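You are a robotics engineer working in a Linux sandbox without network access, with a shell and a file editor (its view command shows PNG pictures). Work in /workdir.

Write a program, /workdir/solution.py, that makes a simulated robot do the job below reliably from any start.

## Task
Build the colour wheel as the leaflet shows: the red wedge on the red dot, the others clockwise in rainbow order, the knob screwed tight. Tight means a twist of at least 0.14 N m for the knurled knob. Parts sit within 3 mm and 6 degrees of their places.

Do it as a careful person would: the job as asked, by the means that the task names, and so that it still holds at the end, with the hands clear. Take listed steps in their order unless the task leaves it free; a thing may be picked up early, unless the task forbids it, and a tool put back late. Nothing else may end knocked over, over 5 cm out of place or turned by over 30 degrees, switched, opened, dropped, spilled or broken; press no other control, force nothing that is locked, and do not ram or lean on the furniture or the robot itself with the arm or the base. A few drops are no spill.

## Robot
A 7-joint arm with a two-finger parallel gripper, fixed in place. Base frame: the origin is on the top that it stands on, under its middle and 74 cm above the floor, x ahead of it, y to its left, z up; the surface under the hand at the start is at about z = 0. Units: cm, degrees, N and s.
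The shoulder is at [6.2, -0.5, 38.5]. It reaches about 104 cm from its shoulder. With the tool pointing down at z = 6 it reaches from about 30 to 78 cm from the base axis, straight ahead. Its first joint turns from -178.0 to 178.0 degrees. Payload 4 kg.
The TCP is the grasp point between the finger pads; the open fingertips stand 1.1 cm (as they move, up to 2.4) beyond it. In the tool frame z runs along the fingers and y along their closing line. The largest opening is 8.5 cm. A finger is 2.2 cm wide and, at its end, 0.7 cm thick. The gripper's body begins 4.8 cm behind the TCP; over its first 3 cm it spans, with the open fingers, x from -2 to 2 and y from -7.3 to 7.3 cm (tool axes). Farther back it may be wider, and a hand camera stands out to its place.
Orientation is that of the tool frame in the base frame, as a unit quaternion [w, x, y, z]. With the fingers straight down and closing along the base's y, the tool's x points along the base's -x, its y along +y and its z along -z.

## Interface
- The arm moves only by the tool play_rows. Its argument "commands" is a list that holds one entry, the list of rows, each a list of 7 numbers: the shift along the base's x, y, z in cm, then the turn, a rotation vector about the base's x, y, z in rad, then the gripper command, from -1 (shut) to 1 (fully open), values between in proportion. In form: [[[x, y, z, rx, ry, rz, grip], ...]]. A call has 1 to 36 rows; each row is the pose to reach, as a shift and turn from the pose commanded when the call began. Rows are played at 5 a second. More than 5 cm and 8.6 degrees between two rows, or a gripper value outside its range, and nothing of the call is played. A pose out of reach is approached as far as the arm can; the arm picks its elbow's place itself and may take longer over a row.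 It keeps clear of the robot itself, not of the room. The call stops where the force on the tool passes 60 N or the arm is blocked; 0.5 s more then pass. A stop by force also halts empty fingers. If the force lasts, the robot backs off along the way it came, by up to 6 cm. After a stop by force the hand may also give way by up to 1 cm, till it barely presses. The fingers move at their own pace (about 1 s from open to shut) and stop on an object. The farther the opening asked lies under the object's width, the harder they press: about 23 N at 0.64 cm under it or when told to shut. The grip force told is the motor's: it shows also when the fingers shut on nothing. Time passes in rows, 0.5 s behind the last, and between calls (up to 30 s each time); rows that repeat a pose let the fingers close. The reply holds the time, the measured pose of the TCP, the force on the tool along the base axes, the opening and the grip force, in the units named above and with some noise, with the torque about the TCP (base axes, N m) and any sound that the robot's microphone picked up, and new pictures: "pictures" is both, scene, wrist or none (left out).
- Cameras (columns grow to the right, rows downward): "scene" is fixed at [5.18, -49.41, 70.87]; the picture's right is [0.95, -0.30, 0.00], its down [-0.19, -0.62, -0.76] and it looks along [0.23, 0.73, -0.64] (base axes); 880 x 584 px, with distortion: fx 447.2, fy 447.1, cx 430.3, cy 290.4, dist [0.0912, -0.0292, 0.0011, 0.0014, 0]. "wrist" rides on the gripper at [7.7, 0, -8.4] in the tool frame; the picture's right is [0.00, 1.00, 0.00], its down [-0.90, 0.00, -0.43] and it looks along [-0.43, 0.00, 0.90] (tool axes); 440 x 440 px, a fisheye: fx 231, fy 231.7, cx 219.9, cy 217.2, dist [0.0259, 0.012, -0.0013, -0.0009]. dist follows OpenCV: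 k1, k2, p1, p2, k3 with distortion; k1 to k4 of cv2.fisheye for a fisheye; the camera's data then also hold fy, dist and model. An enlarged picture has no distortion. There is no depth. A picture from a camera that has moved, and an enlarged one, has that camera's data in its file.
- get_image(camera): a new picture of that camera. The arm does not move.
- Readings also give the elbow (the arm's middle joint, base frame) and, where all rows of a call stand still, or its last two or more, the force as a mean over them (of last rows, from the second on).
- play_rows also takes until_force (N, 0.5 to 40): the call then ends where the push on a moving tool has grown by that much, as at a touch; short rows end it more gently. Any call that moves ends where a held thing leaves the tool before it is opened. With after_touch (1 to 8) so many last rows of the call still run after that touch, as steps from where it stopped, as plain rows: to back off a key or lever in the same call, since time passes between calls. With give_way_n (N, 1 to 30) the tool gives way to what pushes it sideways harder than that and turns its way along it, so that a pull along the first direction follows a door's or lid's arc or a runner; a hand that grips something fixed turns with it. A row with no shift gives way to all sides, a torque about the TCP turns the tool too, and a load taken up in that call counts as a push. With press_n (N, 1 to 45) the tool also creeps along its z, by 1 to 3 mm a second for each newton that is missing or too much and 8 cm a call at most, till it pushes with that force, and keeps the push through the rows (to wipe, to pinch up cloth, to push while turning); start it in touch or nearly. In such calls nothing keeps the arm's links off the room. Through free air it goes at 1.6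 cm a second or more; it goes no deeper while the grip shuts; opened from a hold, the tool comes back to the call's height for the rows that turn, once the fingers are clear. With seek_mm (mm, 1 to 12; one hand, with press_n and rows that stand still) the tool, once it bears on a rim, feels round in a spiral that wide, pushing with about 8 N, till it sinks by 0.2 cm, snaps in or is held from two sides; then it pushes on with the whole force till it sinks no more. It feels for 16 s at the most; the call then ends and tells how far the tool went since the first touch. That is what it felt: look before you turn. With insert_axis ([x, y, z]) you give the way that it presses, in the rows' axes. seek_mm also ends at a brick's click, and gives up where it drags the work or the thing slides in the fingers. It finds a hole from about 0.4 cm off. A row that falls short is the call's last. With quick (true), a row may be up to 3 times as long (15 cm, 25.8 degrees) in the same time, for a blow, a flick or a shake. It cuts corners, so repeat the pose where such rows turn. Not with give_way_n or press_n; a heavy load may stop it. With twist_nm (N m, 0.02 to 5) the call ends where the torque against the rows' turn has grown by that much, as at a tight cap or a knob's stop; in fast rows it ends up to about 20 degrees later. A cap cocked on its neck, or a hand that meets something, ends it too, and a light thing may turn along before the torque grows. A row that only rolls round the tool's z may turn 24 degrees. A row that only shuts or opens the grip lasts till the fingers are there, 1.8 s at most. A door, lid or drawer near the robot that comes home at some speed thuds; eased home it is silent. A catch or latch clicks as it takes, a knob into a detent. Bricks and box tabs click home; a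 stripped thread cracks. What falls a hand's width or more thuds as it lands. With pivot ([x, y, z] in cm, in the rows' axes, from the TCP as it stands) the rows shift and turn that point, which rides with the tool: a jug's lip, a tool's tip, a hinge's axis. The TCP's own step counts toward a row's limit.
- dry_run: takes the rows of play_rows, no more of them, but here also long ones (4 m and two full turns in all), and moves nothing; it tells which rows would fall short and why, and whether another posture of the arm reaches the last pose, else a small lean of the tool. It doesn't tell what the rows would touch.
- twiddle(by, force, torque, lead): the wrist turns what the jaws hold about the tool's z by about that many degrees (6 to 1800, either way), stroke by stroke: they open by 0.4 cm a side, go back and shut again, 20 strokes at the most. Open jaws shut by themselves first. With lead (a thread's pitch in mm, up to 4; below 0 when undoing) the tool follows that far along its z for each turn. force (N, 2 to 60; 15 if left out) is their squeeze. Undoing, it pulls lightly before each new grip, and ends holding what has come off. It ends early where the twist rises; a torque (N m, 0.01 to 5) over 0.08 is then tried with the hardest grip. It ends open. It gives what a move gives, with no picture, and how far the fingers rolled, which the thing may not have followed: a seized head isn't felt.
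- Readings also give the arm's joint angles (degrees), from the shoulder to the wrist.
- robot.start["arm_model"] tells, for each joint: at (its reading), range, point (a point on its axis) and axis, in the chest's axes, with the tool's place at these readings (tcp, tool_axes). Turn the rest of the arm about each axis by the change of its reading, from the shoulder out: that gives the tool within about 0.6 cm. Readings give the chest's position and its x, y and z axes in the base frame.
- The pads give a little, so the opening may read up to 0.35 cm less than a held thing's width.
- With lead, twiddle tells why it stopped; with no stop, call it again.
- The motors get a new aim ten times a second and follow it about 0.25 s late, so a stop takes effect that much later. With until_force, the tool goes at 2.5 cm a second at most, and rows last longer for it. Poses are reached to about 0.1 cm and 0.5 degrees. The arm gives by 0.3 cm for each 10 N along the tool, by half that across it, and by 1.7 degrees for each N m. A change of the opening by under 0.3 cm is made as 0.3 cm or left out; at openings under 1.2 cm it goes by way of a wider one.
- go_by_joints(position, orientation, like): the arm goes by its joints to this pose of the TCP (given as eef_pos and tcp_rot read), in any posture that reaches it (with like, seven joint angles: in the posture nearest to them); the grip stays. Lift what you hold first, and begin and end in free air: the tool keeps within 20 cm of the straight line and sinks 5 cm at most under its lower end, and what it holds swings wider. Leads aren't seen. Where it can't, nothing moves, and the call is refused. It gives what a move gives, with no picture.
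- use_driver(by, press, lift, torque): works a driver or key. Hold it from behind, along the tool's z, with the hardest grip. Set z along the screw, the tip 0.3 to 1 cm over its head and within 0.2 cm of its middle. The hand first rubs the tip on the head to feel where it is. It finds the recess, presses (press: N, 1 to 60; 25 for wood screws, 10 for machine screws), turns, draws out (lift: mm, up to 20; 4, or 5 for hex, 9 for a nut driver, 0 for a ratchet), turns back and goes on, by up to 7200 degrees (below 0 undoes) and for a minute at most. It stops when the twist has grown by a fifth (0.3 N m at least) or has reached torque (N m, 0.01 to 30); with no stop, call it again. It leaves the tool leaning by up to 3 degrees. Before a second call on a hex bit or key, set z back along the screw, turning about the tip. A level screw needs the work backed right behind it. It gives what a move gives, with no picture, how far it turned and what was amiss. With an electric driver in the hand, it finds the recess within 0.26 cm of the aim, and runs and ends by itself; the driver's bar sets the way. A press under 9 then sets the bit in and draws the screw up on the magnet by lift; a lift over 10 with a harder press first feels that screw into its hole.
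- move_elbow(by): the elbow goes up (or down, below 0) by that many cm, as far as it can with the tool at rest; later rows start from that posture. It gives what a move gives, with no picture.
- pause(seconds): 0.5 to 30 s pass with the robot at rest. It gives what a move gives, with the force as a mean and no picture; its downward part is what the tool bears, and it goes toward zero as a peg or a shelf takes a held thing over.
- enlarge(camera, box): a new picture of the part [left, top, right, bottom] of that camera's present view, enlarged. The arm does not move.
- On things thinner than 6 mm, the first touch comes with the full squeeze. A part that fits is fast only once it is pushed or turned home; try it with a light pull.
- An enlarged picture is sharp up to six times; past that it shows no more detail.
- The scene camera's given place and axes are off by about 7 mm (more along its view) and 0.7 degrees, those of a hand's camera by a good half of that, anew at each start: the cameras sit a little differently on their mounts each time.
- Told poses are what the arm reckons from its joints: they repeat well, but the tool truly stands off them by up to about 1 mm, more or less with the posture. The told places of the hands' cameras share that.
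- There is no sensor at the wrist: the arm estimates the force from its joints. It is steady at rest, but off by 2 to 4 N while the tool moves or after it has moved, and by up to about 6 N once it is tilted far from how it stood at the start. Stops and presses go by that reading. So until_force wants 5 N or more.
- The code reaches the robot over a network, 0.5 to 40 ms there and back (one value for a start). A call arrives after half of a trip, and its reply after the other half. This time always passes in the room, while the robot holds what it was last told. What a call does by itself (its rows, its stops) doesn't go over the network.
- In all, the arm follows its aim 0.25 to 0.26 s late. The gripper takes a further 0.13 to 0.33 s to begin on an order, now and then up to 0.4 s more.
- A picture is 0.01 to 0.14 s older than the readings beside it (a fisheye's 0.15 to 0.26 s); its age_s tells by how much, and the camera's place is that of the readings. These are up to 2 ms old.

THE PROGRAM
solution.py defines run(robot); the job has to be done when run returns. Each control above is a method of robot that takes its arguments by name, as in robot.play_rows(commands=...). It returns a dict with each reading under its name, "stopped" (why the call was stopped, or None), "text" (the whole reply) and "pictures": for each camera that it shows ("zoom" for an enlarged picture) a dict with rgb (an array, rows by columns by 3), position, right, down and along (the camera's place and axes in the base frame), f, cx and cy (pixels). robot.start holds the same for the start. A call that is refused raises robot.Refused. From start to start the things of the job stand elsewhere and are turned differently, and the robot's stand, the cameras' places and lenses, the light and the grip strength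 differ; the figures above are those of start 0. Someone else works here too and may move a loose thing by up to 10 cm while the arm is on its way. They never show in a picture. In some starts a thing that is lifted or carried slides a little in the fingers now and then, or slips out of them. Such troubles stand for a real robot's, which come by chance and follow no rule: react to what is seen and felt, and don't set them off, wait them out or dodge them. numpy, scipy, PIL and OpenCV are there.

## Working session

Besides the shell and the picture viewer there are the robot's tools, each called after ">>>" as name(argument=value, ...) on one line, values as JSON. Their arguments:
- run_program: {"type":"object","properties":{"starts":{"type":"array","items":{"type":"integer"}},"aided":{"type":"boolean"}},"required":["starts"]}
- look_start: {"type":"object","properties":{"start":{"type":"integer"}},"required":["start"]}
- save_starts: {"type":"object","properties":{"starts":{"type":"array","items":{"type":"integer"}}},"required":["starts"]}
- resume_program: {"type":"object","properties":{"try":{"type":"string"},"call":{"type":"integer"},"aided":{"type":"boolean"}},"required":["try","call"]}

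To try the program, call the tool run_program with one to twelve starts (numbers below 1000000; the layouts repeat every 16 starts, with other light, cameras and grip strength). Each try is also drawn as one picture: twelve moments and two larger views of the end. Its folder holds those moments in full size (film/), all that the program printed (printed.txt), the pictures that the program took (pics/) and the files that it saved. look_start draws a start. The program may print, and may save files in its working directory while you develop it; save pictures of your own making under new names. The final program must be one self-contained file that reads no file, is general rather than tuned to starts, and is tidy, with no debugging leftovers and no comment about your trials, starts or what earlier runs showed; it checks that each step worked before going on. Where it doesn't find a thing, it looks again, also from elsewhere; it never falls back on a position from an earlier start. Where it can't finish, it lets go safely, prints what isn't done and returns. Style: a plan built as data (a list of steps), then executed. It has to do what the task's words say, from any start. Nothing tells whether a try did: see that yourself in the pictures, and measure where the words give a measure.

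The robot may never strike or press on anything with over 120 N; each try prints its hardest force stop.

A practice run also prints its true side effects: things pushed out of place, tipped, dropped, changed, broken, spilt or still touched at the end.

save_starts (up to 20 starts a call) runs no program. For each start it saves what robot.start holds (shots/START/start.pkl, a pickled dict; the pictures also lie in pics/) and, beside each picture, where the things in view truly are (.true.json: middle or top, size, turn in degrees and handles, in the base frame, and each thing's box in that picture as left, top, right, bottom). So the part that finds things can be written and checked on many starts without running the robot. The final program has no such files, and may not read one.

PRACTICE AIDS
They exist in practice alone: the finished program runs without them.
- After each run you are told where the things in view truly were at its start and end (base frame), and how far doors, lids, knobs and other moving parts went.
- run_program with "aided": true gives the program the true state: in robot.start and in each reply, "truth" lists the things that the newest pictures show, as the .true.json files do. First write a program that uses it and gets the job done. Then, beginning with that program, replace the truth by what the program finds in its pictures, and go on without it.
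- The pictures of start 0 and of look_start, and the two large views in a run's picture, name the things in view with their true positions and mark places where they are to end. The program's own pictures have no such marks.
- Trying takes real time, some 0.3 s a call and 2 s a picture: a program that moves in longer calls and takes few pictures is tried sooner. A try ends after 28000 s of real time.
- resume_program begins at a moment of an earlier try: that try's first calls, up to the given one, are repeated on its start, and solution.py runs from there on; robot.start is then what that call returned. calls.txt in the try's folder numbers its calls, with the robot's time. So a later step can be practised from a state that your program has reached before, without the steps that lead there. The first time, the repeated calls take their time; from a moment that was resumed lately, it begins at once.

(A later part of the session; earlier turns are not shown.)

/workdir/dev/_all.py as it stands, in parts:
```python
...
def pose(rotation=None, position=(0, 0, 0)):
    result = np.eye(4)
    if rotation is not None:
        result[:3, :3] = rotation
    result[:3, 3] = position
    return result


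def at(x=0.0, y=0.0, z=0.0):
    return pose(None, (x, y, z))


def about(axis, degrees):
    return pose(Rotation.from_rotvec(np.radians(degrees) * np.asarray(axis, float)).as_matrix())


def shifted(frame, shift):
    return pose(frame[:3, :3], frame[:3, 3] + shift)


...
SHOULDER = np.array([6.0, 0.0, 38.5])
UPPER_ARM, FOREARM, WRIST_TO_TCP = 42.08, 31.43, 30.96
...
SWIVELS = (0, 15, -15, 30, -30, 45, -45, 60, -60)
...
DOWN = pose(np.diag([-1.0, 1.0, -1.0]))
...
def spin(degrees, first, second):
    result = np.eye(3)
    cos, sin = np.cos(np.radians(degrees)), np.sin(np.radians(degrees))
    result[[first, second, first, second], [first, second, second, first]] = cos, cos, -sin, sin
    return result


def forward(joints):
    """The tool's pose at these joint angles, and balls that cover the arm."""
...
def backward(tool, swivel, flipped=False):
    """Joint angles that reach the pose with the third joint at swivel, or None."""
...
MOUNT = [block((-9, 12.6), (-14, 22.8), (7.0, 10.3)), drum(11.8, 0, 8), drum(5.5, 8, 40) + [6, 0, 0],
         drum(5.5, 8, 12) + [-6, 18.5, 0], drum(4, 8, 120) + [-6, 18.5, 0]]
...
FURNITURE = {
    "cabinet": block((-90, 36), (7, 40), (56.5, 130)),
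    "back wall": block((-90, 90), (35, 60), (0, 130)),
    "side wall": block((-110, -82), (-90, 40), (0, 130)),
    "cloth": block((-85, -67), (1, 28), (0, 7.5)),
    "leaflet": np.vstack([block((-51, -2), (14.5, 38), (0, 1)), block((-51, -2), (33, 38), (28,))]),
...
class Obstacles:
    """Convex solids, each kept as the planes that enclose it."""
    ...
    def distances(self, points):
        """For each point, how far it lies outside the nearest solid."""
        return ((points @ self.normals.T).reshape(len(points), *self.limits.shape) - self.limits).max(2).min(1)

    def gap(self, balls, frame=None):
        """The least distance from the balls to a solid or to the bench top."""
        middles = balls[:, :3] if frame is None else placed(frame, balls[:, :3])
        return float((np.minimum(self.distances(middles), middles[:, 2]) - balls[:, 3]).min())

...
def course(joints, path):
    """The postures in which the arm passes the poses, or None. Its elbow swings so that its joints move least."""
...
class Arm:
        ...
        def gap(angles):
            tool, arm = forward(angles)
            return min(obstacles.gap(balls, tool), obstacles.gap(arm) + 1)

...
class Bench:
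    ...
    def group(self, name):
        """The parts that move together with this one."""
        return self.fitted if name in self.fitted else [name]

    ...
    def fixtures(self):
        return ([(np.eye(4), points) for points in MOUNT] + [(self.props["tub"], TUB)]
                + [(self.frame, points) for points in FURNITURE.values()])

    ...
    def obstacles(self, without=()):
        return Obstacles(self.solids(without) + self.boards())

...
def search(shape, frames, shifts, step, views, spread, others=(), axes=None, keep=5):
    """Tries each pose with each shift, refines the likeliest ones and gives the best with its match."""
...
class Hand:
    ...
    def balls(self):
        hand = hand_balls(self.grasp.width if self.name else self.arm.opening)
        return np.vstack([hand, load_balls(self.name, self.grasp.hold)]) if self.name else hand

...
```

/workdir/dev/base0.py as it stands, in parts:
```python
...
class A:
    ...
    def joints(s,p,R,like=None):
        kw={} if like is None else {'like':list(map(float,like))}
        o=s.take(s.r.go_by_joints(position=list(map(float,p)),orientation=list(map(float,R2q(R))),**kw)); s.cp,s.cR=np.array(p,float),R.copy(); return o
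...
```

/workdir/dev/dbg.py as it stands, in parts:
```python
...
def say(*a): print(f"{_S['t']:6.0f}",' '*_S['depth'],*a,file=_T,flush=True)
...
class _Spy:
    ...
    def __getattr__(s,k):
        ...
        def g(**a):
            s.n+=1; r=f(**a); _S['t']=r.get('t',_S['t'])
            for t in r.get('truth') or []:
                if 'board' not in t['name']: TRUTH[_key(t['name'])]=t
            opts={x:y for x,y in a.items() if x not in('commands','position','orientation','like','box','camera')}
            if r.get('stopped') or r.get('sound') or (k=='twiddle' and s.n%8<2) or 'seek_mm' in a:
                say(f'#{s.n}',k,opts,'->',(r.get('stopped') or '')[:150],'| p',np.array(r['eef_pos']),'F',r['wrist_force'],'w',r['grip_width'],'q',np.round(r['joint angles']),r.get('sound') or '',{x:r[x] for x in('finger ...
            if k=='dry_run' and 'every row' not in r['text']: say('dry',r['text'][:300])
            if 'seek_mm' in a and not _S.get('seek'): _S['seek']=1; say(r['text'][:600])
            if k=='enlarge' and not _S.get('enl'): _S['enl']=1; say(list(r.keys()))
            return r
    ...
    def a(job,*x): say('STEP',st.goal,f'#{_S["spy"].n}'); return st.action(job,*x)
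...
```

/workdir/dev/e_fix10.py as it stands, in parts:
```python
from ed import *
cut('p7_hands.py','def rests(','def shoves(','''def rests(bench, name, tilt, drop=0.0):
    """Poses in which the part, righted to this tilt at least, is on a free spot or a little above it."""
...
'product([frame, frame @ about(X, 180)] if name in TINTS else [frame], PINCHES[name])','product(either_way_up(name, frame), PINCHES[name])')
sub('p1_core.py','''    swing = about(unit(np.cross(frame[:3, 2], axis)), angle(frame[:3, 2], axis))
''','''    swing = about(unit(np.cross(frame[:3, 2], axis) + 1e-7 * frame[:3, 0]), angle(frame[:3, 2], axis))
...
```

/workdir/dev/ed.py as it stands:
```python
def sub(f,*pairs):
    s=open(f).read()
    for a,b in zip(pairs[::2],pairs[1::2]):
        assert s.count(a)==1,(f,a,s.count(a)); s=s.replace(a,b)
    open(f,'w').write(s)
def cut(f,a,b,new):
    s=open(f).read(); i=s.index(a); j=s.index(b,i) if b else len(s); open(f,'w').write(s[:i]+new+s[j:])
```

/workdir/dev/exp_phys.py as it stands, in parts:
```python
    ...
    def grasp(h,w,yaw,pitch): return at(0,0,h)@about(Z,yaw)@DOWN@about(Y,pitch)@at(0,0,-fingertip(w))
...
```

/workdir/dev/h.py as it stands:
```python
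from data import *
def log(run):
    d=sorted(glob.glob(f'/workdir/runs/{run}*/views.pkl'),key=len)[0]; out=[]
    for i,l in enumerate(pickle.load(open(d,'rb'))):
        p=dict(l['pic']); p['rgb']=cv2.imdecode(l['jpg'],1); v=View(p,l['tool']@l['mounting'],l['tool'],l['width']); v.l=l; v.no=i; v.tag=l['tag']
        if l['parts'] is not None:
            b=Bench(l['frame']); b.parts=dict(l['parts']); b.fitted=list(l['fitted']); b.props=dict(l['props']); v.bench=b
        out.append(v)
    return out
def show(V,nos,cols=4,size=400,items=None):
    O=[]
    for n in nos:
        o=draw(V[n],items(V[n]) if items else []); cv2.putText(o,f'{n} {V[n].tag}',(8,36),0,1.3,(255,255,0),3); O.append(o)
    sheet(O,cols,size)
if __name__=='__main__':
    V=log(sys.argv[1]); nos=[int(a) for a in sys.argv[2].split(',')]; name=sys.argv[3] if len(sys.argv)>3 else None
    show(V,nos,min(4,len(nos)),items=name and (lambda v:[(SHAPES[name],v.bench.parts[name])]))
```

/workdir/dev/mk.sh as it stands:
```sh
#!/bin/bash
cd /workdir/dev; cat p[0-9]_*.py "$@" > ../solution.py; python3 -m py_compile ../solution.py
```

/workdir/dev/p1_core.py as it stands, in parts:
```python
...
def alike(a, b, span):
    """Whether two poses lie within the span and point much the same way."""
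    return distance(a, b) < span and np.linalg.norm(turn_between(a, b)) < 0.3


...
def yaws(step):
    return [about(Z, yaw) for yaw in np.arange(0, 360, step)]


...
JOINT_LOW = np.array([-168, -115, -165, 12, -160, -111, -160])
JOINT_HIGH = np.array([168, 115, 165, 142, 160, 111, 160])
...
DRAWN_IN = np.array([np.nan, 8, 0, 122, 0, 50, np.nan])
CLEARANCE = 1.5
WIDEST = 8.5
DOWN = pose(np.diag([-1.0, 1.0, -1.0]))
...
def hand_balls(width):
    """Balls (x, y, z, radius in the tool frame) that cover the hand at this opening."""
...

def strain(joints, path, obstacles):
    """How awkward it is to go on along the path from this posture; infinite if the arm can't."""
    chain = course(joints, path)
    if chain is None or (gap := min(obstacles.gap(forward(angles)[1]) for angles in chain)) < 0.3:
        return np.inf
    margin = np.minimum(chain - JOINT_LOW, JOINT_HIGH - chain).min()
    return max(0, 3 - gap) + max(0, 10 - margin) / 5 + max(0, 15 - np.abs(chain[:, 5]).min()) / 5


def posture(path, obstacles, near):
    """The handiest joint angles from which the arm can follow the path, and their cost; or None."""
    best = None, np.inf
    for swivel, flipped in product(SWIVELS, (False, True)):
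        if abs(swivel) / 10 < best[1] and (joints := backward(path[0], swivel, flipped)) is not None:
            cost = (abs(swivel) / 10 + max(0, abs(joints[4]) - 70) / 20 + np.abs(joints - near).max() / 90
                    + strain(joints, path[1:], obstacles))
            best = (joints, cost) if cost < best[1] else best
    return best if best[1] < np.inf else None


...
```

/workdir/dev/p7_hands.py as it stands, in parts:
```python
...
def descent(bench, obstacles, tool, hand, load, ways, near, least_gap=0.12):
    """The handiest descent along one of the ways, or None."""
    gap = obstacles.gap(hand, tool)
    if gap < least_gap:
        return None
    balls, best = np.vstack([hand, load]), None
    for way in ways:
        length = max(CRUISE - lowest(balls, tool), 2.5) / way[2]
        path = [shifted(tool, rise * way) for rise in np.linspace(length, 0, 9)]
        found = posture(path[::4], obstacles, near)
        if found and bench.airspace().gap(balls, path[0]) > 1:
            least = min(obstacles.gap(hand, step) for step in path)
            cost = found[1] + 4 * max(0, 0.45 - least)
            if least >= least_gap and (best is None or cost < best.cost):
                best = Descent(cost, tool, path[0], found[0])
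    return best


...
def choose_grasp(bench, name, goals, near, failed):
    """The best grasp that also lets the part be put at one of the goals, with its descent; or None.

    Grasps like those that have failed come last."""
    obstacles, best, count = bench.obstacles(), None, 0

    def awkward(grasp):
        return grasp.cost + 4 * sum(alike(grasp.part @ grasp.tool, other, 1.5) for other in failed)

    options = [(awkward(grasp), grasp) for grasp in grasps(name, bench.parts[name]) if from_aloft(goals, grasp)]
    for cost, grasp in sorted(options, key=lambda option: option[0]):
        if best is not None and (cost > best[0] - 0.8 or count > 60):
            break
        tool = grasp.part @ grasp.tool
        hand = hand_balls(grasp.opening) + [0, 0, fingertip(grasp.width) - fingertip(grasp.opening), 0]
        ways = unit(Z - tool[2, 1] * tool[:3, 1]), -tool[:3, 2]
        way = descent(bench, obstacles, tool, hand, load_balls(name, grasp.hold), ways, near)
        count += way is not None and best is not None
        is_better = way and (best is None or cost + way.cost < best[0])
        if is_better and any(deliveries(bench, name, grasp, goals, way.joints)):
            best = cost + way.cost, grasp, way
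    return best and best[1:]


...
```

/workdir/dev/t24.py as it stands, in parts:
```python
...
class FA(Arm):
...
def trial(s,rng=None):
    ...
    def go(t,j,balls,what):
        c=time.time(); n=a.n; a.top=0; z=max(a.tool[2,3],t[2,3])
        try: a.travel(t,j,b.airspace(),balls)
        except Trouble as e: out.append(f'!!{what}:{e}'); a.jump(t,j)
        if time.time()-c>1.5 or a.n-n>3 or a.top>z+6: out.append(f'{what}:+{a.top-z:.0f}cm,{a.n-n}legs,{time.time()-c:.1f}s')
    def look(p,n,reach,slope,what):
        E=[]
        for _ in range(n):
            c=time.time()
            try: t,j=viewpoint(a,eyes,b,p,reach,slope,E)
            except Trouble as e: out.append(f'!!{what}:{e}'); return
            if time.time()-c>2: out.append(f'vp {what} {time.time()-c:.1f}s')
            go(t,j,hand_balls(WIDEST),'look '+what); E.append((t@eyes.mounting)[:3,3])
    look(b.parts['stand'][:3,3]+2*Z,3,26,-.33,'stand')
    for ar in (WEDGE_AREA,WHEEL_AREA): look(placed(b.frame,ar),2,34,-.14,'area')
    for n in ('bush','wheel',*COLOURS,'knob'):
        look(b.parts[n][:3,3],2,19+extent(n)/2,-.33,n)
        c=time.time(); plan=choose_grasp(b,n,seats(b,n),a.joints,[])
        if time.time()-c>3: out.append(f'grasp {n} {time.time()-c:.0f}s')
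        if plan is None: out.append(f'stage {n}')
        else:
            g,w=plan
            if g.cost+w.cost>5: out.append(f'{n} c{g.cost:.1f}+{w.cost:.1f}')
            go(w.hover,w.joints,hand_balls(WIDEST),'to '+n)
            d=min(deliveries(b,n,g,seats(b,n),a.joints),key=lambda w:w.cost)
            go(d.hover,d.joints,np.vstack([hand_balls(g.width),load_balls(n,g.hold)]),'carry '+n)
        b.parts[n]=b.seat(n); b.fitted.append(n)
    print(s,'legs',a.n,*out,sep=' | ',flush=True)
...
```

```bash
cd /workdir/dev; for r in 1013 1014 1015; do echo == $r; sed -n '/STEP put the yellow/,/recover/p' ../runs/027_start$r/trace.txt | grep -v -e 'track #' -e 'regard_held #' | cut -c1-170 | head -24; done
```

```text
== 1013
   355  STEP put the yellow wedge in its pocket #170
   355  examine #170 yellow [ 39.94 -25.7    1.68]
   373   =identify yellow v[40, 41] m0.65 [ 40.08 -25.8    1.8 ] t16.0 y-124.0  
   373  =choose_grasp yellow goals1 z6.9 c7.1+7.2 w4.3 o6.1 pitch28 roll10 tilt14 q[   4.   38.   45.  127.  -60.   21. -127.] (23s)
   373  pick #174 yellow
   403    =search v[42] m0.66 d[0.06 0.   0.01] r[ 0.22 -0.14  0.06] 
   403   =track [ 40.14 -25.8    1.79] t16.1 y-123.9  
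   420  =pick w4.31 
   426   =refine steady m0.13 d[-0.06  0.03  0.  ] r[-0.58 -0.96  1.51] 
   426   =search v[43] m0.16 d[ 0.71 -0.64 -2.07] r[ 2.67  4.88 -0.07] 
   426   =search v[43] m0.13 d[ 0.77 -0.7  -2.03] r[ 0.26  1.21 -0.94] 
   426   =search v[43] m0.22 d[ 0.61 -0.7  -1.44] r[-2.2  -4.51  1.77] 
   426   =search v[43] m0.45 d[ 0.7  -0.9  -1.48] r[-23.67 -14.98   6.46] 
   426   =search v[43] m0.43 d[ 0.7  -0.92 -1.34] r[-19.39 -10.13   6.19] 
   426   =search v[43] m0.64 d[ 0.43 -0.59 -1.68] r[-18.35  -7.59   5.39] 
   426   =search v[43] m0.64 d[ 0.38 -0.54 -1.63] r[-14.48  -3.02   4.9 ] 
   426   =search v[43] m0.22 d[-0.07  0.08  0.03] r[-0.37  1.93 -1.28] 
   426   =search v[43] m0.35 d[ 0.39 -0.45 -1.45] r[-4.36  2.97 -1.29] 
   426   =search v[43] m0.64 d[ 0.21 -0.38 -1.5 ] r[-2.74 10.57  3.38] 
   426   =search v[43] m0.58 d[ 0.12 -0.28 -1.5 ] r[ 1.26 15.26  2.85] 
   426   =search v[43] m0.21 d[ 0.1 -0.1 -0.9] r[ 0.82 -0.7   2.32] 
   426   =search v[43] m0.19 d[ 0.58 -0.55 -0.65] r[-2.03 -3.49 -0.05] 
   426   =search v[43] m0.18 d[ 0.41 -0.44 -0.8 ] r[-0.75  0.08  0.51] 
   426   =search v[43] m0.12 d[ 0.97 -0.88 -2.4 ] r[-1.23 -1.71  0.38] 
== 1014
   335  STEP put the yellow wedge in its pocket #154
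   335  examine #154 yellow [ 44.77 -16.28   2.2 ]
   348   =identify yellow v[38, 39] m0.65 [ 44.75 -16.26   2.41] t0.0 y-10.8  
   348  =choose_grasp yellow goals1 z7.1 c7.4+1.6 w4.3 o6.1 pitch28 roll10 tilt30 q[ 10.  37.   0. 124.  61.  34.  16.] (10s)
   348  pick #158 yellow
   364    =search v[40] m0.60 d[ 0.01 -0.02  0.1 ] r[-0.14  0.24 -0.19] 
   364   =track [ 44.76 -16.28   2.3 ] t0.3 y-11.0  
   381  =pick w4.32 
   384   =refine steady m0.17 d[-0.04 -0.01  0.01] r[ 2.23  0.09 -0.59] 
   384   =search v[41] m0.20 d[ 0.23  1.2  -1.92] r[-7.73  2.57 -1.91] 
   384   =search v[41] m0.18 d[ 0.23  1.08 -1.99] r[-3.72  1.11 -0.81] 
   384   =search v[41] m0.20 d[ 0.32  1.35 -1.64] r[-2.86 -0.65  1.42] 
   384   =search v[41] m0.38 d[ 0.13  0.97 -1.49] r[20.66 -1.05 -5.19] 
   384   =search v[41] m0.48 d[ 0.09  1.03 -1.48] r[22.99  1.75 -6.64] 
   384   =search v[41] m0.28 d[ 0.17  1.02 -0.61] r[-2.06  0.94 -4.39] 
   384   =search v[41] m0.49 d[ 0.07  0.64 -1.63] r[13.08  5.68 -5.47] 
   384   =search v[41] m0.34 d[-0.05  0.01  0.51] r[-6.28  1.69  0.54] 
   384   =search v[41] m0.70 d[ 0.03  0.5  -1.54] r[ 2.17  8.55 -4.75] 
   384   =search v[41] m0.20 d[ 0.1   0.64 -1.66] r[-1.94 -0.2  -0.16] 
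   384   =search v[41] m0.53 d[ 0.01  0.56 -1.4 ] r[-8.88 11.38 -3.66] 
   384   =search v[41] m0.14 d[ 0.22  0.77 -1.81] r[-0.36  0.4   2.01] 
   384   =search v[41] m0.19 d[-0.24 -0.91 -1.24] r[ 2.15 -0.01 -0.41] 
   384   =search v[41] m0.13 d[-0.03 -0.08 -0.  ] r[0.36 1.14 0.37] 
   384   =search v[41] m0.15 d[ 0.09  0.52 -2.22] r[-0.43  1.22 -1.3 ] 
== 1015
   326  STEP put the yellow wedge in its pocket #154
   326  examine #154 yellow [44.19  8.97  2.2 ]
   333   =identify yellow v[38, 39] m0.72 [44.23  9.13  2.26] t0.3 y67.1  
   333  =choose_grasp yellow goals1 z7.0 c4.7+6.5 w4.3 o6.1 pitch14 roll10 tilt17 q[ 44.  35.  15. 120.  19.  27. -73.] (10s)
   333  pick #158 yellow
   349    =search v[40] m0.73 d[-0.01 -0.06  0.04] r[-0.06  0.09 -0.11] 
   349   =track [44.22  9.07  2.24] t0.1 y67.0  
   365  =pick w4.43 
   371   =refine steady m0.49 d[-0.02 -0.01  0.01] r[ 4.8  -2.14 -1.7 ] 
   371   =search v[41] m0.32 d[-1.22 -1.36  0.01] r[ 2.05 -9.86 -3.54] 
   371   =search v[41] m0.33 d[-1.1  -1.4  -0.43] r[  6.52 -16.28  -4.01] 
   371   =search v[41] m0.38 d[-0.98 -1.08 -1.14] r[-4.14 -1.44  1.94] 
   371   =search v[41] m0.34 d[-1.17 -1.28 -0.83] r[-19.98   8.96  -0.34] 
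   371   =search v[41] m0.67 d[-1.12 -1.27 -0.77] r[-24.33   8.9    0.61] 
   371   =search v[41] m0.66 d[-1.08 -1.23 -0.77] r[-19.65   5.     1.1 ] 
   371   =search v[41] m0.44 d[-1.06 -1.24 -0.61] r[-8.93  3.64  3.06] 
   371   =search v[41] m0.68 d[-1.01 -1.16 -0.78] r[-10.97  -3.12   1.87] 
   371   =search v[41] m0.66 d[-0.98 -1.12 -0.79] r[-6.3  -7.    2.32] 
   371   =search v[41] m0.67 d[-0.95 -1.09 -0.81] r[ -1.79 -10.94   2.71] 
   371   =search v[41] m0.68 d[-0.92 -1.05 -0.83] r[  2.5  -15.02   3.1 ] 
   371   =search v[41] m0.27 d[-0.89 -0.95 -0.56] r[ 0.86 -0.74  0.75] 
   371   =search v[41] m0.28 d[-1.42 -1.46 -1.6 ] r[ 2.33 -1.32  0.01] 
   371   =search v[41] m0.27 d[-1.46 -1.52 -1.63] r[ 4.02 -3.64 -0.8 ] 
   371   =search v[41] m0.29 d[-0.73 -0.81 -1.05] r[ 13.47 -20.26   6.31] 
```

```bash
cd /workdir/dev; grep "blocked" ../runs/027_start1012/trace.txt | cut -c130-330; cat > t38.py <<'E'
from h import *
V=log('027_start1012'); v=V[48]; b=v.bench; print(v.tag)
import re
l=[x for x in open('/workdir/runs/027_start1012/trace.txt') if 'blocked' in x][0]
q1=np.array(re.search(r'q \[([^\]]*)\]',l).group(1).split(),float); t1,balls=forward(q1)
for n,p in FURNITURE.items(): print(n, (Obstacles([(b.frame,p)]).distances(balls[:,:3])-balls[:,3]).min())
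print('mount',(Obstacles([(np.eye(4),p) for p in MOUNT]).distances(balls[:,:3])-balls[:,3]).min())
q0=backward(v.tool,15); print(q0, v.tool[:3,3], t1[:3,3])
end=pose(v.tool[:3,:3],t1[:3,3]+(t1-v.tool)[:3,3]*.2)
for n in (3,5,9,30):
    c=course(q0,[shifted(v.tool,s*(end-v.tool)[:3,3]) for s in np.linspace(0,1,n)[1:]]); print(n); print(c if c is None else np.c_[c,[b.obstacles().gap(forward(q)[1]) for q in c]][::max(1,n//8)])
E
python3 t38.py; sed -n 187,199p ../runs/027_start1012/calls.txt
```

```text
ed pose is now the measured one | p [ 44.24 -17.23   6.14] F [-1.8, 0.2, -1.0] w 6.13 q [-45.  51. -26. 126. -61. -19.  78.]  {}
ed pose is now the measured one | p [ 44.34 -17.48   6.96] F [-0.7, -1.7, -1.6] w 6.13 q [ -48.   51.  -30.  128.  -58.  -23. -103.]  {}
ed pose is now the measured one | p [ 44.4  -17.67   6.93] F [-1.9, -1.7, -0.9] w 6.13 q [ -48.   51.  -30.  128.  -58.  -22. -104.]  {}
ded pose is now the measured one | p [ 44.   -17.68   5.98] F [-2.6, -0.9, -3.5] w 6.13 q [-45.  51. -25. 126. -60. -18.  78.]  {}
pick
cabinet -4.363327049583546
back wall 23.63667295038846
side wall 79.92724291294007
cloth 64.9272429129551
leaflet 20.002558092245437
mount 16.11598398100805
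[-16.01  31.04  15.   131.55 -69.11  11.61  81.03] [ 40.92 -16.22  14.97] [ 44.71 -17.69   5.7 ]
3
[[ -16.01   31.04   15.    131.55  -69.11   11.61   81.03    3.47]
 [  -4.77   45.12   30.68  128.29  -99.8    23.94  108.02    2.41]
 [  -4.27   55.78   31.07  123.25 -110.34   28.3   114.56    1.35]]
5
[[ -16.01   31.04   15.    131.55  -69.11   11.61   81.03    3.47]
 [ -17.01   36.41   13.59  130.16  -89.72   10.95  101.04    2.29]
 [ -11.57   42.84   20.99  128.29 -102.26   17.06  111.85    1.87]
 [  -9.63   48.59   23.55  125.98 -108.88   20.66  116.71    1.26]
 [  -8.75   53.85   24.58  123.25 -113.31   23.15  119.31    0.6 ]]
9
[[ -16.01   31.04   15.    131.55  -69.11   11.61   81.03    3.47]
 [ -19.45   33.39   10.36  130.92  -76.73    8.95   88.58    3.08]
 [ -20.25   36.02    9.21  130.16  -89.23    8.34  100.9     2.14]
 [ -16.22   39.21   14.61  129.29  -98.41   12.11  109.26    2.45]
 [ -14.02   42.26   17.57  128.29 -103.73   14.76  113.78    1.69]
 [ -12.58   45.18   19.49  127.19 -107.53   16.9   116.75    1.62]
 [ -11.6    47.99   20.77  125.98 -110.46   18.67  118.83    1.03]
 [ -10.91   50.68   21.63  124.66 -112.83   20.14  120.33    0.56]
 [ -10.43   53.27   22.19  123.25 -114.8    21.35  121.42    0.33]]
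30
[[ -16.01   31.04   15.    131.55  -69.11   11.61   81.03    3.47]
 [ -19.68   32.9    10.06  131.04  -74.14    8.82   86.05    3.23]
 [ -24.11   34.84    4.05  130.44  -81.26    5.33   93.38    2.27]
 [ -22.1    37.15    6.67  129.76  -96.11    6.97  107.88    2.2 ]
 [ -18.64   39.67   11.27  128.99 -102.62   10.22  113.71    1.99]
 [ -16.51   42.14   14.11  128.15 -106.68   12.61  117.12    1.38]
 [ -15.04   44.54   16.07  127.23 -109.7    14.56  119.48    1.37]
 [ -13.97   46.86   17.47  126.24 -112.1    16.2   121.2     0.96]
 [ -13.17   49.11   18.5   125.17 -114.08   17.59  122.51    0.33]
 [ -12.57   51.3    19.24  124.04 -115.76   18.78  123.5     0.44]]
187 402.1 s enlarge
188 410.5 s go_by_joints
189 412.3 s play_rows
190 412.3 s enlarge
191 412.5 s dry_run
192 413.5 s play_rows
193 414.4 s play_rows
194 415.3 s play_rows
195 419.7 s play_rows
196 422.0 s play_rows
197 425.6 s play_rows
198 427.3 s play_rows
199 431.9 s go_by_joints
```

```bash
cd /workdir/dev; python3 - <<'E'
from ed import *
cut('p1_core.py','def strain(','def posture(','''def strain(joints, path, obstacles):
    """How awkward it is to go on along the path from this posture; infinite if the arm can't.

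    With the wrist nearly straight the elbow may swing either way, so it needs more room."""
    if (chain := course(joints, path)) is None:
        return np.inf
    straightness = max(0, WRIST_BEND - np.abs(chain[:, 5]).min())
    gap = min(obstacles.gap(forward(angles)[1]) for angles in chain) - (straightness if len(path) else 0)
    margin = np.minimum(chain - JOINT_LOW, JOINT_HIGH - chain).min()
    return max(0, 3 - gap) + max(0, 10 - margin) / 5 + straightness / 7 if gap > 0.3 else np.inf


''')
sub('p1_core.py','CLEARANCE = 1.5\n','WRIST_BEND = 22\nCLEARANCE = 1.5\n')
sub('p7_hands.py','posture(path[::4], obstacles, near)','posture(path[::2], obstacles, near)',
'''        return grasp.cost + 4 * sum(alike(grasp.part @ grasp.tool, other, 1.5) for other in failed)
''','''        tool = grasp.part @ grasp.tool
        return grasp.cost + 4 * sum(alike(tool, other @ turn, 1.5) for other in failed for turn in yaws(180))
''')
E
python3 -c "import data"; (OMP_NUM_THREADS=1 python3 t24.py 0 1 2 3 4 5 6 7 > /tmp/o1 & sleep 2; OMP_NUM_THREADS=1 python3 t24.py 8 9 10 11 12 13 14 15 > /tmp/o2; wait); echo; cat /tmp/o1 /tmp/o2; cat t31.py; cat t32.py
```

```text
0 | legs | 58 | grasp red 4s | red c0.0+7.1 | grasp yellow 14s | yellow c3.3+7.8 | grasp teal 15s | teal c2.4+8.1 | grasp blue 4s | blue c1.4+8.0 | grasp purple 3s | purple c0.0+6.1
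1 | legs | 57 | bush c4.7+10.3 | grasp wheel 4s | wheel c0.0+6.4 | grasp knob 3s
2 | legs | 54 | grasp bush 6s | bush c3.1+8.6 | grasp wheel 4s | wheel c0.7+6.7 | yellow c5.7+1.3 | grasp knob 4s | knob c1.4+5.5
3 | legs | 53 | grasp bush 8s | bush c4.7+6.2 | grasp wheel 4s | wheel c0.0+8.4 | grasp knob 4s
4 | legs | 57 | grasp red 4s | red c0.0+7.3 | grasp yellow 6s | yellow c1.4+6.3 | grasp blue 4s | blue c1.4+7.8
5 | legs | 62 | grasp red 4s | red c0.0+8.1 | grasp yellow 21s | yellow c4.1+7.7 | green c1.4+4.9 | grasp blue 4s | blue c1.4+8.0 | purple c0.0+6.1
6 | legs | 56 | grasp red 4s | red c0.0+7.3 | grasp yellow 17s | yellow c8.4+1.3 | grasp green 3s | grasp blue 4s | blue c1.4+8.0 | purple c0.0+6.0
7 | legs | 55 | grasp red 4s | red c0.0+6.7 | grasp yellow 16s | yellow c4.1+8.3 | grasp green 3s | grasp teal 3s | teal c0.0+5.2 | grasp blue 3s | blue c1.7+7.0
8 | legs | 62 | grasp red 4s | red c0.0+6.8 | grasp yellow 12s | yellow c1.4+8.4 | grasp green 3s | green c1.4+4.6 | grasp teal 5s | teal c1.4+6.5 | grasp blue 3s | blue c0.0+6.6 | grasp purple 3s
9 | legs | 51 | grasp red 4s | red c1.4+4.0 | grasp yellow 4s | yellow c5.1+1.7 | grasp blue 3s | blue c0.0+6.4
10 | legs | 51 | grasp red 4s | red c0.0+6.8 | grasp yellow 5s | yellow c1.7+6.7 | grasp green 3s | green c1.4+6.5 | grasp teal 3s | teal c0.0+5.5 | grasp blue 3s | blue c0.0+8.0 | grasp purple 3s | purple c0.0+5.7
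11 | legs | 53 | grasp red 3s | red c0.0+6.7 | grasp yellow 4s | yellow c2.4+7.0 | grasp green 4s | grasp teal 3s | grasp blue 4s | blue c1.4+7.3
12 | legs | 58 | grasp red 4s | red c0.0+7.3 | grasp yellow 12s | yellow c1.4+7.4 | grasp green 3s | green c1.4+7.2 | grasp blue 4s | blue c1.4+7.8 | purple c0.0+5.8
13 | legs | 50 | grasp red 3s | red c0.0+6.1 | grasp yellow 10s | yellow c4.1+1.6 | grasp teal 3s | teal c0.7+6.1 | blue c0.0+6.7
14 | legs | 56 | grasp red 3s | red c0.0+6.7 | grasp yellow 5s | yellow c5.1+1.3 | grasp blue 3s | blue c1.4+7.3
15 | legs | 60 | grasp red 4s | red c0.0+7.3 | grasp green 3s | green c1.4+7.1 | grasp teal 14s | teal c1.4+6.8 | grasp blue 4s | blue c1.4+8.0 | purple c0.0+6.1
# planning for fallen parts, offline
from t24 import *
def state(s,rng,kind):
    name,att,where=kind
    b=Bench(bench_frame(s)); P=full(s); b.parts={n:f for n,(f,t) in P.items() if not t}; b.parts['stand']=at(*P['stand'][0][:2,3])
    b.parts['wheel']=at(0,0,1.2-b.parts['wheel'][2,3])@b.parts['wheel']
    order=['bush','wheel',*COLOURS,'knob']
    if name=='wedge': name=COLOURS[rng.integers(7)]
    for n in order[:order.index(name)]: b.parts[n]=b.seat(n)@about(Z,rng.uniform(0,360)*(n=='wheel')); b.fitted.append(n)
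    home=P[name][0][:3,3] if name in P else b.parts['stand'][:3,3]
    pts=np.vstack(SOLIDS[name]); st=b.parts['stand'][:3,3]
    for _ in range(9999):
        A=about(Z,rng.uniform(0,360))@att@about(X,0.3)
        if where=='wheel': p=st+about(Z,rng.uniform(0,360))[:3,0]*rng.uniform(2.5,6.5)
        else: p=home+rng.random()**2*(st-home)+rng.normal(size=3)*5
        f=shifted(A,[p[0],p[1],0]); f[2,3]=-placed(A,pts)[:,2].min()
        O=Obstacles(b.solids([name])+b.boards())
        for z in ((6.75,7.95) if where=='wheel' else (0,1.2)):
            g=shifted(f,z*Z)
            inner=placed(g,np.vstack([pts*0.98,pts*0.5,[[0,0,0]]]))
            if O.distances(inner).min()>0 and (z==0 or O.distances(np.r_[g[:2,3],z-0.2][None])[0]<0):
                b.parts[name]=g; return b,name
    return None,None
def trial(s,rng,kind):
    b,name=state(s,rng,kind); q=np.array([0,30,0,100,0,50,0.]); out=''
    if b is None: return '?'
    p=b.parts[name][:3,3].copy(); near=Obstacles(b.solids([name])).distances(placed(b.parts[name],SOLIDS[name][0])).min()
    for k in range(6):
        if choose_grasp(b,name,seats(b,name),q,[]): return str(k)+out
        for tilt in REST_TILTS:
            if plan:=choose_grasp(b,name,rests(b,name,tilt),q,[]): break
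        if not plan:
            try: w,sh=choose_shove(b,name,q)
            except Trouble: break
            out+='s'; b.parts[name]=shifted(b.parts[name],sh*4/4.8); continue
        g,w=plan
        for tilt,drop in product(REST_TILTS,(0,.5,1.2)):
            if d:=min(deliveries(b,name,g,rests(b,name,tilt,drop),q),key=lambda w:w.cost,default=None): break
        f=d.tool@inverse(g.hold)
        if angle(f[:3,2],Z)<41: f=with_axis(f,Z)
        f[2,3]-=placed(f,np.vstack(SOLIDS[name]))[:,2].min()-b.free_spot(name,f[:3,3])[2]
        b.parts[name]=f
    return f'[FAIL{k}{out} s{s} {p.round(0)} r{np.hypot(p[0]-6,p[1]):.0f} near{near:.1f} axle{np.linalg.norm((p-b.parts["stand"][:3,3])[:2]):.0f}]'
I=np.eye(4); L=about(X,90); U=about(X,180)
K={'bush up':('bush',I,0),'bush lying':('bush',L,0),'wheel':('wheel',I,0),'wedge flat':('wedge',I,0),'wedge arc':('wedge',WEDGE_SIDES[0],0),'wedge heel':('wedge',WEDGE_SIDES[1],0),'wedge side':('wedge',WEDGE_SIDES[2],0),
 'wedge on wheel':('wedge',I,'wheel'),'knob up':('knob',I,0),'knob lying':('knob',L,0),'knob down':('knob',U,0),'knob up w':('knob',I,'wheel'),'knob lying w':('knob',L,'wheel'),'knob down w':('knob',U,'wheel')}
if __name__=='__main__':
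  rng=np.random.default_rng(int(sys.argv[1]))
  for k in list(K)[int(sys.argv[1])%2::2]:
    c=time.time(); print(k,*[trial(s,rng,K[k]) for s in range(16)],f'{time.time()-c:.0f}s',flush=True)
from t31 import *
rng=np.random.default_rng(int(sys.argv[1]))
for k in sys.argv[3:]:
    c=time.time(); R=[trial(s%16,rng,K[k]) for s in range(int(sys.argv[2]))]
    print(k,{x:R.count(x) for x in '0123?'},*[r for r in R if len(r)>1],f'{time.time()-c:.0f}s',flush=True)
```

```bash
cd /workdir/dev; cat > dls.py <<'E'
from h import *
def jac(q):
    upper=spin(q[0],0,1)@spin(q[1],2,0); fore=upper@spin(-q[2],0,1)@spin(q[3],2,0); mid=fore@spin(-q[4],0,1)
    R=mid@spin(q[5],2,0)@spin(180-q[6],0,1); e=SHOULDER+UPPER_ARM*upper[:,2]; w=e+FOREARM*fore[:,2]; p=w+WRIST_TO_TCP*R[:,2]
    ax=np.array([Z,upper[:,1],-upper[:,2],fore[:,1],-fore[:,2],mid[:,1],-R[:,2]]); pt=np.array([SHOULDER]*3+[e,e,w,w])
    return pose(R,p),np.vstack([np.cross(ax,p-pt).T/100,ax.T])
def dls(q,a,b,lam,n=30,it=6,wr=1.):
    q=np.array(q,float); out=[q]; W=np.array([1,1,1,wr,wr,wr])
    for s in np.linspace(0,1,n)[1:]:
        goal=shifted(a,s*(b-a)[:3,3])
        for _ in range(it):
            t,J=jac(q); e=np.r_[(goal-t)[:3,3]/100,cv2.Rodrigues(goal[:3,:3]@t[:3,:3].T)[0].ravel()]*W; J=J*W[:,None]
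            q=q+np.degrees(J.T@np.linalg.solve(J@J.T+lam**2*np.eye(6),e))
        out.append(q)
    return np.array(out)
if __name__=='__main__':
  for run,no,sw,q1 in (('027_start1012',48,15,[-45,51,-26,126,-61,-19,78]),('026_start307',15,-30,[-35,59,-7,142,37,7,-42])):
    v=log(run)[no]; t1=forward(np.array(q1,float))[0]; print(q1)
    for ds in (0,-3,-6,3):
      for lam in (1e-3,.03,.1): print(ds,lam,dls(backward(v.tool,sw+ds),v.tool,t1,lam)[-1].round())
E
python3 dls.py; grep -h " off " ../runs/027*/trace.txt | cut -c1-150 | head -20
```

```text
[-45, 51, -26, 126, -61, -19, 78]
0 0.001 [-45.  51. -25. 125. -65. -17.  82.]
0 0.03 [-45.  51. -25. 125. -65. -17.  82.]
0 0.1 [-44.  51. -25. 125. -65. -17.  82.]
-3 0.001 [-43.  50. -23. 125. -62. -15.  79.]
-3 0.03 [-43.  50. -22. 125. -62. -15.  79.]
-3 0.1 [-43.  50. -22. 125. -62. -15.  78.]
-6 0.001 [-41.  49. -20. 125. -59. -13.  75.]
-6 0.03 [-41.  49. -20. 125. -58. -13.  74.]
-6 0.1 [-41.  49. -20. 125. -58. -13.  74.]
3 0.001 [ -13.   49.   18.  125. -115.   17.  123.]
3 0.03 [ -13.   49.   19.  125. -114.   18.  123.]
3 0.1 [ -13.   49.   19.  125. -114.   18.  122.]
[-35, 59, -7, 142, 37, 7, -42]
0 0.001 [-37.  59.  -9. 140.  35.  11. -39.]
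0 0.03 [-36.  59.  -9. 140.  35.  11. -39.]
0 0.1 [-36.  59.  -9. 140.  35.  11. -39.]
-3 0.001 [-37.  60. -10. 140.  40.  12. -44.]
-3 0.03 [-37.  60. -10. 140.  40.  12. -44.]
-3 0.1 [-37.  60. -10. 140.  39.  12. -44.]
-6 0.001 [-39.  60. -12. 140.  44.  13. -48.]
-6 0.03 [-39.  60. -12. 140.  44.  13. -48.]
-6 0.1 [-39.  60. -12. 140.  44.  13. -48.]
3 0.001 [-36.  59.  -8. 140.  31.  10. -35.]
3 0.03 [-36.  59.  -8. 140.  31.  10. -35.]
3 0.1 [-36.  59.  -8. 140.  31.  10. -35.]
   150   =travel off 0.20 [65. 74.  0. 24. -4. 76. 31.] want [65. 73.  0. 24. -4. 76. 31.] 
    37   =travel off 0.04 [ 26.  -2.  16. 131. -11.  38.  65.] want [ 10.  -1.   0. 130. -11.  38.  65.] 
```

```bash
cd /workdir/dev; cat > t39.py <<'E'
from dls import *
rng=np.random.default_rng(0); R=[]
while len(R)<900:
    r=rng.uniform(15,70); tool=at(r,0,rng.uniform(3,9))@about(about(Z,rng.uniform(0,360))[:3,0],abs(rng.normal())*20)@about(Z,rng.uniform(0,360))@DOWN
    way=Z if rng.random()<.5 else -tool[:3,2]; L=rng.uniform(8,12)/way[2]
    path=[shifted(tool,x*way) for x in np.linspace(L,0,9)]; sw=rng.choice(SWIVELS[:7]); fl=rng.random()<.3
    q=backward(path[0],sw,fl)
    if q is None: continue
    c=course(q,path[2::2])
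    if c is None: continue
    m=np.abs(c[:,5]).min()
    if m>35: continue
    dev=0
    for ds in (-2,2):
        d=rng.normal(size=3)*[.3,.3,0]; q2=backward(shifted(path[0],d),sw+ds,fl)
        if q2 is None: continue
        e=dls(q2,shifted(path[0],d),shifted(tool,d),.02,n=20,it=3)
        dev=max(dev,np.linalg.norm(forward(e[-1])[1][3,:3]-forward(c[-1])[1][3,:3]))
    R.append((m,np.ptp(c[:,4]),dev,np.ptp(c[:,2])))
R=np.array(R)
for lo,hi in ((0,5),(5,10),(10,14),(14,18),(18,22),(22,28),(28,35)):
    print(lo,hi,*[(lambda a:f'| {p}-{P}: n{len(a)} '+(f'{np.median(a):.1f}/{a.max():.1f}' if len(a) else ''))(R[(R[:,0]>=lo)&(R[:,0]<hi)&(R[:,1]>=p)&(R[:,1]<P),2]) for p,P in ((0,8),(8,15),(15,25),(25,40),(40,200))])
E
python3 t39.py
```

```text
0 5 | 0-8: n18 0.3/6.2 | 8-15: n10 0.9/3.5 | 15-25: n3 1.3/2.3 | 25-40: n3 1.1/1.3 | 40-200: n3 19.5/21.3
5 10 | 0-8: n55 0.5/1.8 | 8-15: n16 1.0/2.2 | 15-25: n4 1.0/1.0 | 25-40: n4 2.3/3.1 | 40-200: n16 19.2/31.2
10 14 | 0-8: n45 0.6/1.3 | 8-15: n17 0.7/1.3 | 15-25: n9 1.0/2.2 | 25-40: n11 2.8/20.4 | 40-200: n10 20.1/28.4
14 18 | 0-8: n59 0.6/1.4 | 8-15: n27 0.8/1.4 | 15-25: n16 0.9/1.7 | 25-40: n9 2.4/5.2 | 40-200: n8 6.1/22.4
18 22 | 0-8: n53 0.6/1.1 | 8-15: n35 0.8/1.5 | 15-25: n15 1.2/3.1 | 25-40: n11 2.3/4.5 | 40-200: n4 5.8/7.2
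22 28 | 0-8: n93 0.7/1.3 | 8-15: n42 0.9/1.6 | 15-25: n30 1.4/3.0 | 25-40: n23 2.4/6.3 | 40-200: n4 4.0/5.2
28 35 | 0-8: n123 0.8/1.3 | 8-15: n61 1.0/1.8 | 15-25: n33 1.3/2.4 | 25-40: n24 1.9/3.6 | 40-200: n6 3.6/5.1
```

```bash
cd /workdir/dev; python3 - <<'E'
from ed import *
cut('p1_core.py','def strain(','def posture(','''def strain(joints, path, obstacles):
    """How awkward it is to go on along the path from this posture; infinite if the arm can't.

    Where the wrist has to spin while it is nearly straight, the elbow may swing either way and needs more room."""
    if (chain := course(joints, path)) is None:
        return np.inf
    bend, wrist_spin = np.abs(chain[:, 5]).min(), np.ptp(chain[:, 4])
    gap = min(obstacles.gap(forward(angles)[1]) for angles in chain) - max(0, wrist_spin - 20) * (bend < 20)
    margin = np.minimum(chain - JOINT_LOW, JOINT_HIGH - chain).min()
    return max(0, 3 - gap) + max(0, 10 - margin) / 5 + max(0, 15 - bend) / 5 if gap > 0.3 else np.inf


''')
sub('p1_core.py','WRIST_BEND = 22\n','')
s=open('t24.py').read()
s=s.replace("            go(w.hover,w.joints,hand_balls(WIDEST),'to '+n)\n","            go(w.hover,w.joints,hand_balls(WIDEST),'to '+n); real(w,'pick '+n)\n").replace("'carry '+n)\n","'carry '+n); real(d,'put '+n)\n")
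s=s.replace("    def look(p,","""    def real(w,what):
        from dls import dls
        rng=np.random.default_rng(0); O=Obstacles(b.fixtures()); G=[]
        for ds in (-2,0,2):
            d=rng.normal(size=3)*[.3,.3,0]; q=backward(shifted(w.hover,d),w.joints[2]+ds,w.joints[5]<0)
            if q is not None: G.append(min(O.gap(forward(x)[1]) for x in dls(q,shifted(w.hover,d),shifted(w.tool,d),.02,20,3)))
        if G and min(G)<1: out.append(f'GAP {what} {min(G):.1f}')
    def look(p,""").replace('time.time()-c>3','time.time()-c>12')
open('t24.py','w').write(s)
E
python3 -c "import data"; (OMP_NUM_THREADS=1 python3 t24.py 0 1 2 3 4 5 6 7 > /tmp/o1 & sleep 2; OMP_NUM_THREADS=1 python3 t24.py 8 9 10 11 12 13 14 15 > /tmp/o2; wait); echo; cat /tmp/o1 /tmp/o2
```

```text
0 | legs | 52 | red c1.4+3.9 | GAP pick red 0.3 | grasp yellow 13s | yellow c3.3+7.4 | grasp teal 15s | teal c3.1+6.9 | blue c1.4+5.0
1 | legs | 54 | bush c4.7+10.3 | GAP pick bush 0.1 | GAP put red 0.6 | GAP put blue 0.3 | GAP put purple 0.3
2 | legs | 53 | bush c3.1+8.6 | wheel c0.7+5.0 | GAP pick wheel 0.4 | GAP put red 0.4 | yellow c5.7+1.3 | GAP put yellow 0.5
3 | legs | 52 | bush c4.7+6.2 | wheel c0.7+7.6
4 | legs | 51 | GAP pick red 1.0 | yellow c1.4+5.9 | blue c1.4+5.0
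5 | legs | 54 | red c0.0+8.1 | grasp yellow 18s | yellow c4.1+8.1 | GAP pick yellow 0.2 | blue c1.4+4.1
6 | legs | 51 | GAP pick red 1.0 | grasp yellow 16s | yellow c8.4+1.1 | GAP put yellow 0.6 | blue c1.4+4.1
7 | legs | 53 | GAP put orange 0.8 | grasp yellow 16s | yellow c4.7+7.1 | GAP pick yellow 0.2
8 | legs | 55 | GAP put orange 0.7 | yellow c3.1+6.2 | GAP pick yellow 0.7 | teal c3.1+3.4 | GAP put teal 0.4
9 | legs | 53 | yellow c5.1+2.1 | GAP put yellow 0.1
10 | legs | 49 | yellow c2.7+4.7 | GAP pick yellow 0.2 | green c1.4+4.6 | blue c1.4+5.0
11 | legs | 52 | red c0.0+6.7 | yellow c2.4+6.0 | GAP pick teal 0.0
12 | legs | 52 | GAP pick red 1.0 | grasp yellow 12s | yellow c3.1+5.8 | carry yellow:+11cm,2legs,0.2s | blue c1.4+5.0
13 | legs | 49 | yellow c4.1+2.3
14 | legs | 52 | yellow c5.1+1.4
15 | legs | 50 | GAP pick red 1.0 | teal c3.1+3.1 | blue c1.4+4.1
```

```bash
cd /workdir/dev; python3 - <<'E'
from ed import *
sub('dbg.py',"            if k=='dry_run' and","""            b=_S['job'] and getattr(_S['job'],'scout',None) and _S['job'].bench
            if b and 'joint angles' in r and k not in('enlarge','dry_run'):
                gp=Obstacles(b.fixtures()).gap(forward(np.array(r['joint angles'],float))[1])
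                if gp<0: say('GAP',f'#{s.n}',k,round(gp,1),np.round(r['joint angles']))
            if k=='dry_run' and""")
E
./mk.sh dbg.py; for r in 1011 1016; do echo == $r; grep -B7 -A14 "closed badly" ../runs/027_start$r/trace.txt | grep -v -e 'track #' -e '=search' | cut -c1-200; done
```

```text
== 1011
   334  examine #150 yellow [ 44.77 -68.8    2.2 ]
   343   =identify yellow v[35, 36] m0.58 [ 44.67 -68.72   2.39] t0.2 y177.4  
   343  =choose_grasp yellow goals1 z7.0 c1.4+0.8 w4.3 o6.1 pitch14 roll0 tilt14 q[-57.  77.   0.  20.   8.  73. -37.] 
   343  pick #154 yellow
   349   =track [ 44.74 -68.66   2.26] t0.4 y177.3  
   367   !! the fingers closed badly at the yellow
   367  recover #166 
   367  STEP put the yellow wedge in its pocket #166
   367  examine #166 wheel [ 27.98 -34.32   5.62]
   378   =identify wheel v[38, 39] m0.70 [ 28.04 -34.32   5.59] t2.1 y149.2  
   378   =track [ 28.04 -34.32   5.59] t2.1 y149.2  
   378  seen_in_seat #172 yellow
   378  =seen_in_seat False  
   378  overlook #172 [ 44.74 -68.66   2.2 ]
   390  =identify yellow v[40, 41] m0.51 [ 41.65 -63.26   1.96] t1.5 y-169.6  
   390  =identify teal v[40, 41] m0.53 [ 36.43 -53.67   2.11] t2.5 y10.4  
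   390  =identify blue v[40, 41] m0.57 [ 27.31 -68.74   2.04] t1.1 y-9.1  
== 1016
   715  examine #339 purple [ 18.75 -31.91   2.43]
   724   =identify purple v[78, 79] m0.69 [ 18.85 -31.86   2.31] t0.1 y-86.9  
   724  =choose_grasp purple goals1 z7.0 c0.7+1.5 w4.3 o6.1 pitch7 roll0 tilt7 q[ -62.   32.    0.  122.   13.   29. -127.] 
   724  pick #343 purple
   732   =track [ 18.88 -31.83   2.26] t0.2 y-86.9  
   751   !! the fingers closed badly at the purple
   751  recover #355 
   751  STEP put the purple wedge in its pocket #355
   751  examine #355 wheel [ 44.55 -33.91   5.52]
   758   =identify wheel v[81, 82] m0.69 [ 44.4  -33.82   5.53] t0.2 y119.5  
   758   =track [ 44.4  -33.82   5.52] t0.2 y119.5  
   758  seen_in_seat #360 purple
   758  =seen_in_seat False  
   758  overlook #360 [ 18.88 -31.83   2.2 ]
   767  =identify purple v[83, 84] m0.58 [ 14.01 -39.77   2.15] t4.4 y-86.0  
   767  examine #365 purple [ 14.01 -39.77   2.36]
   776   =identify purple v[85, 86] m0.71 [ 14.19 -39.71   2.3 ] t0.1 y-85.6  
```

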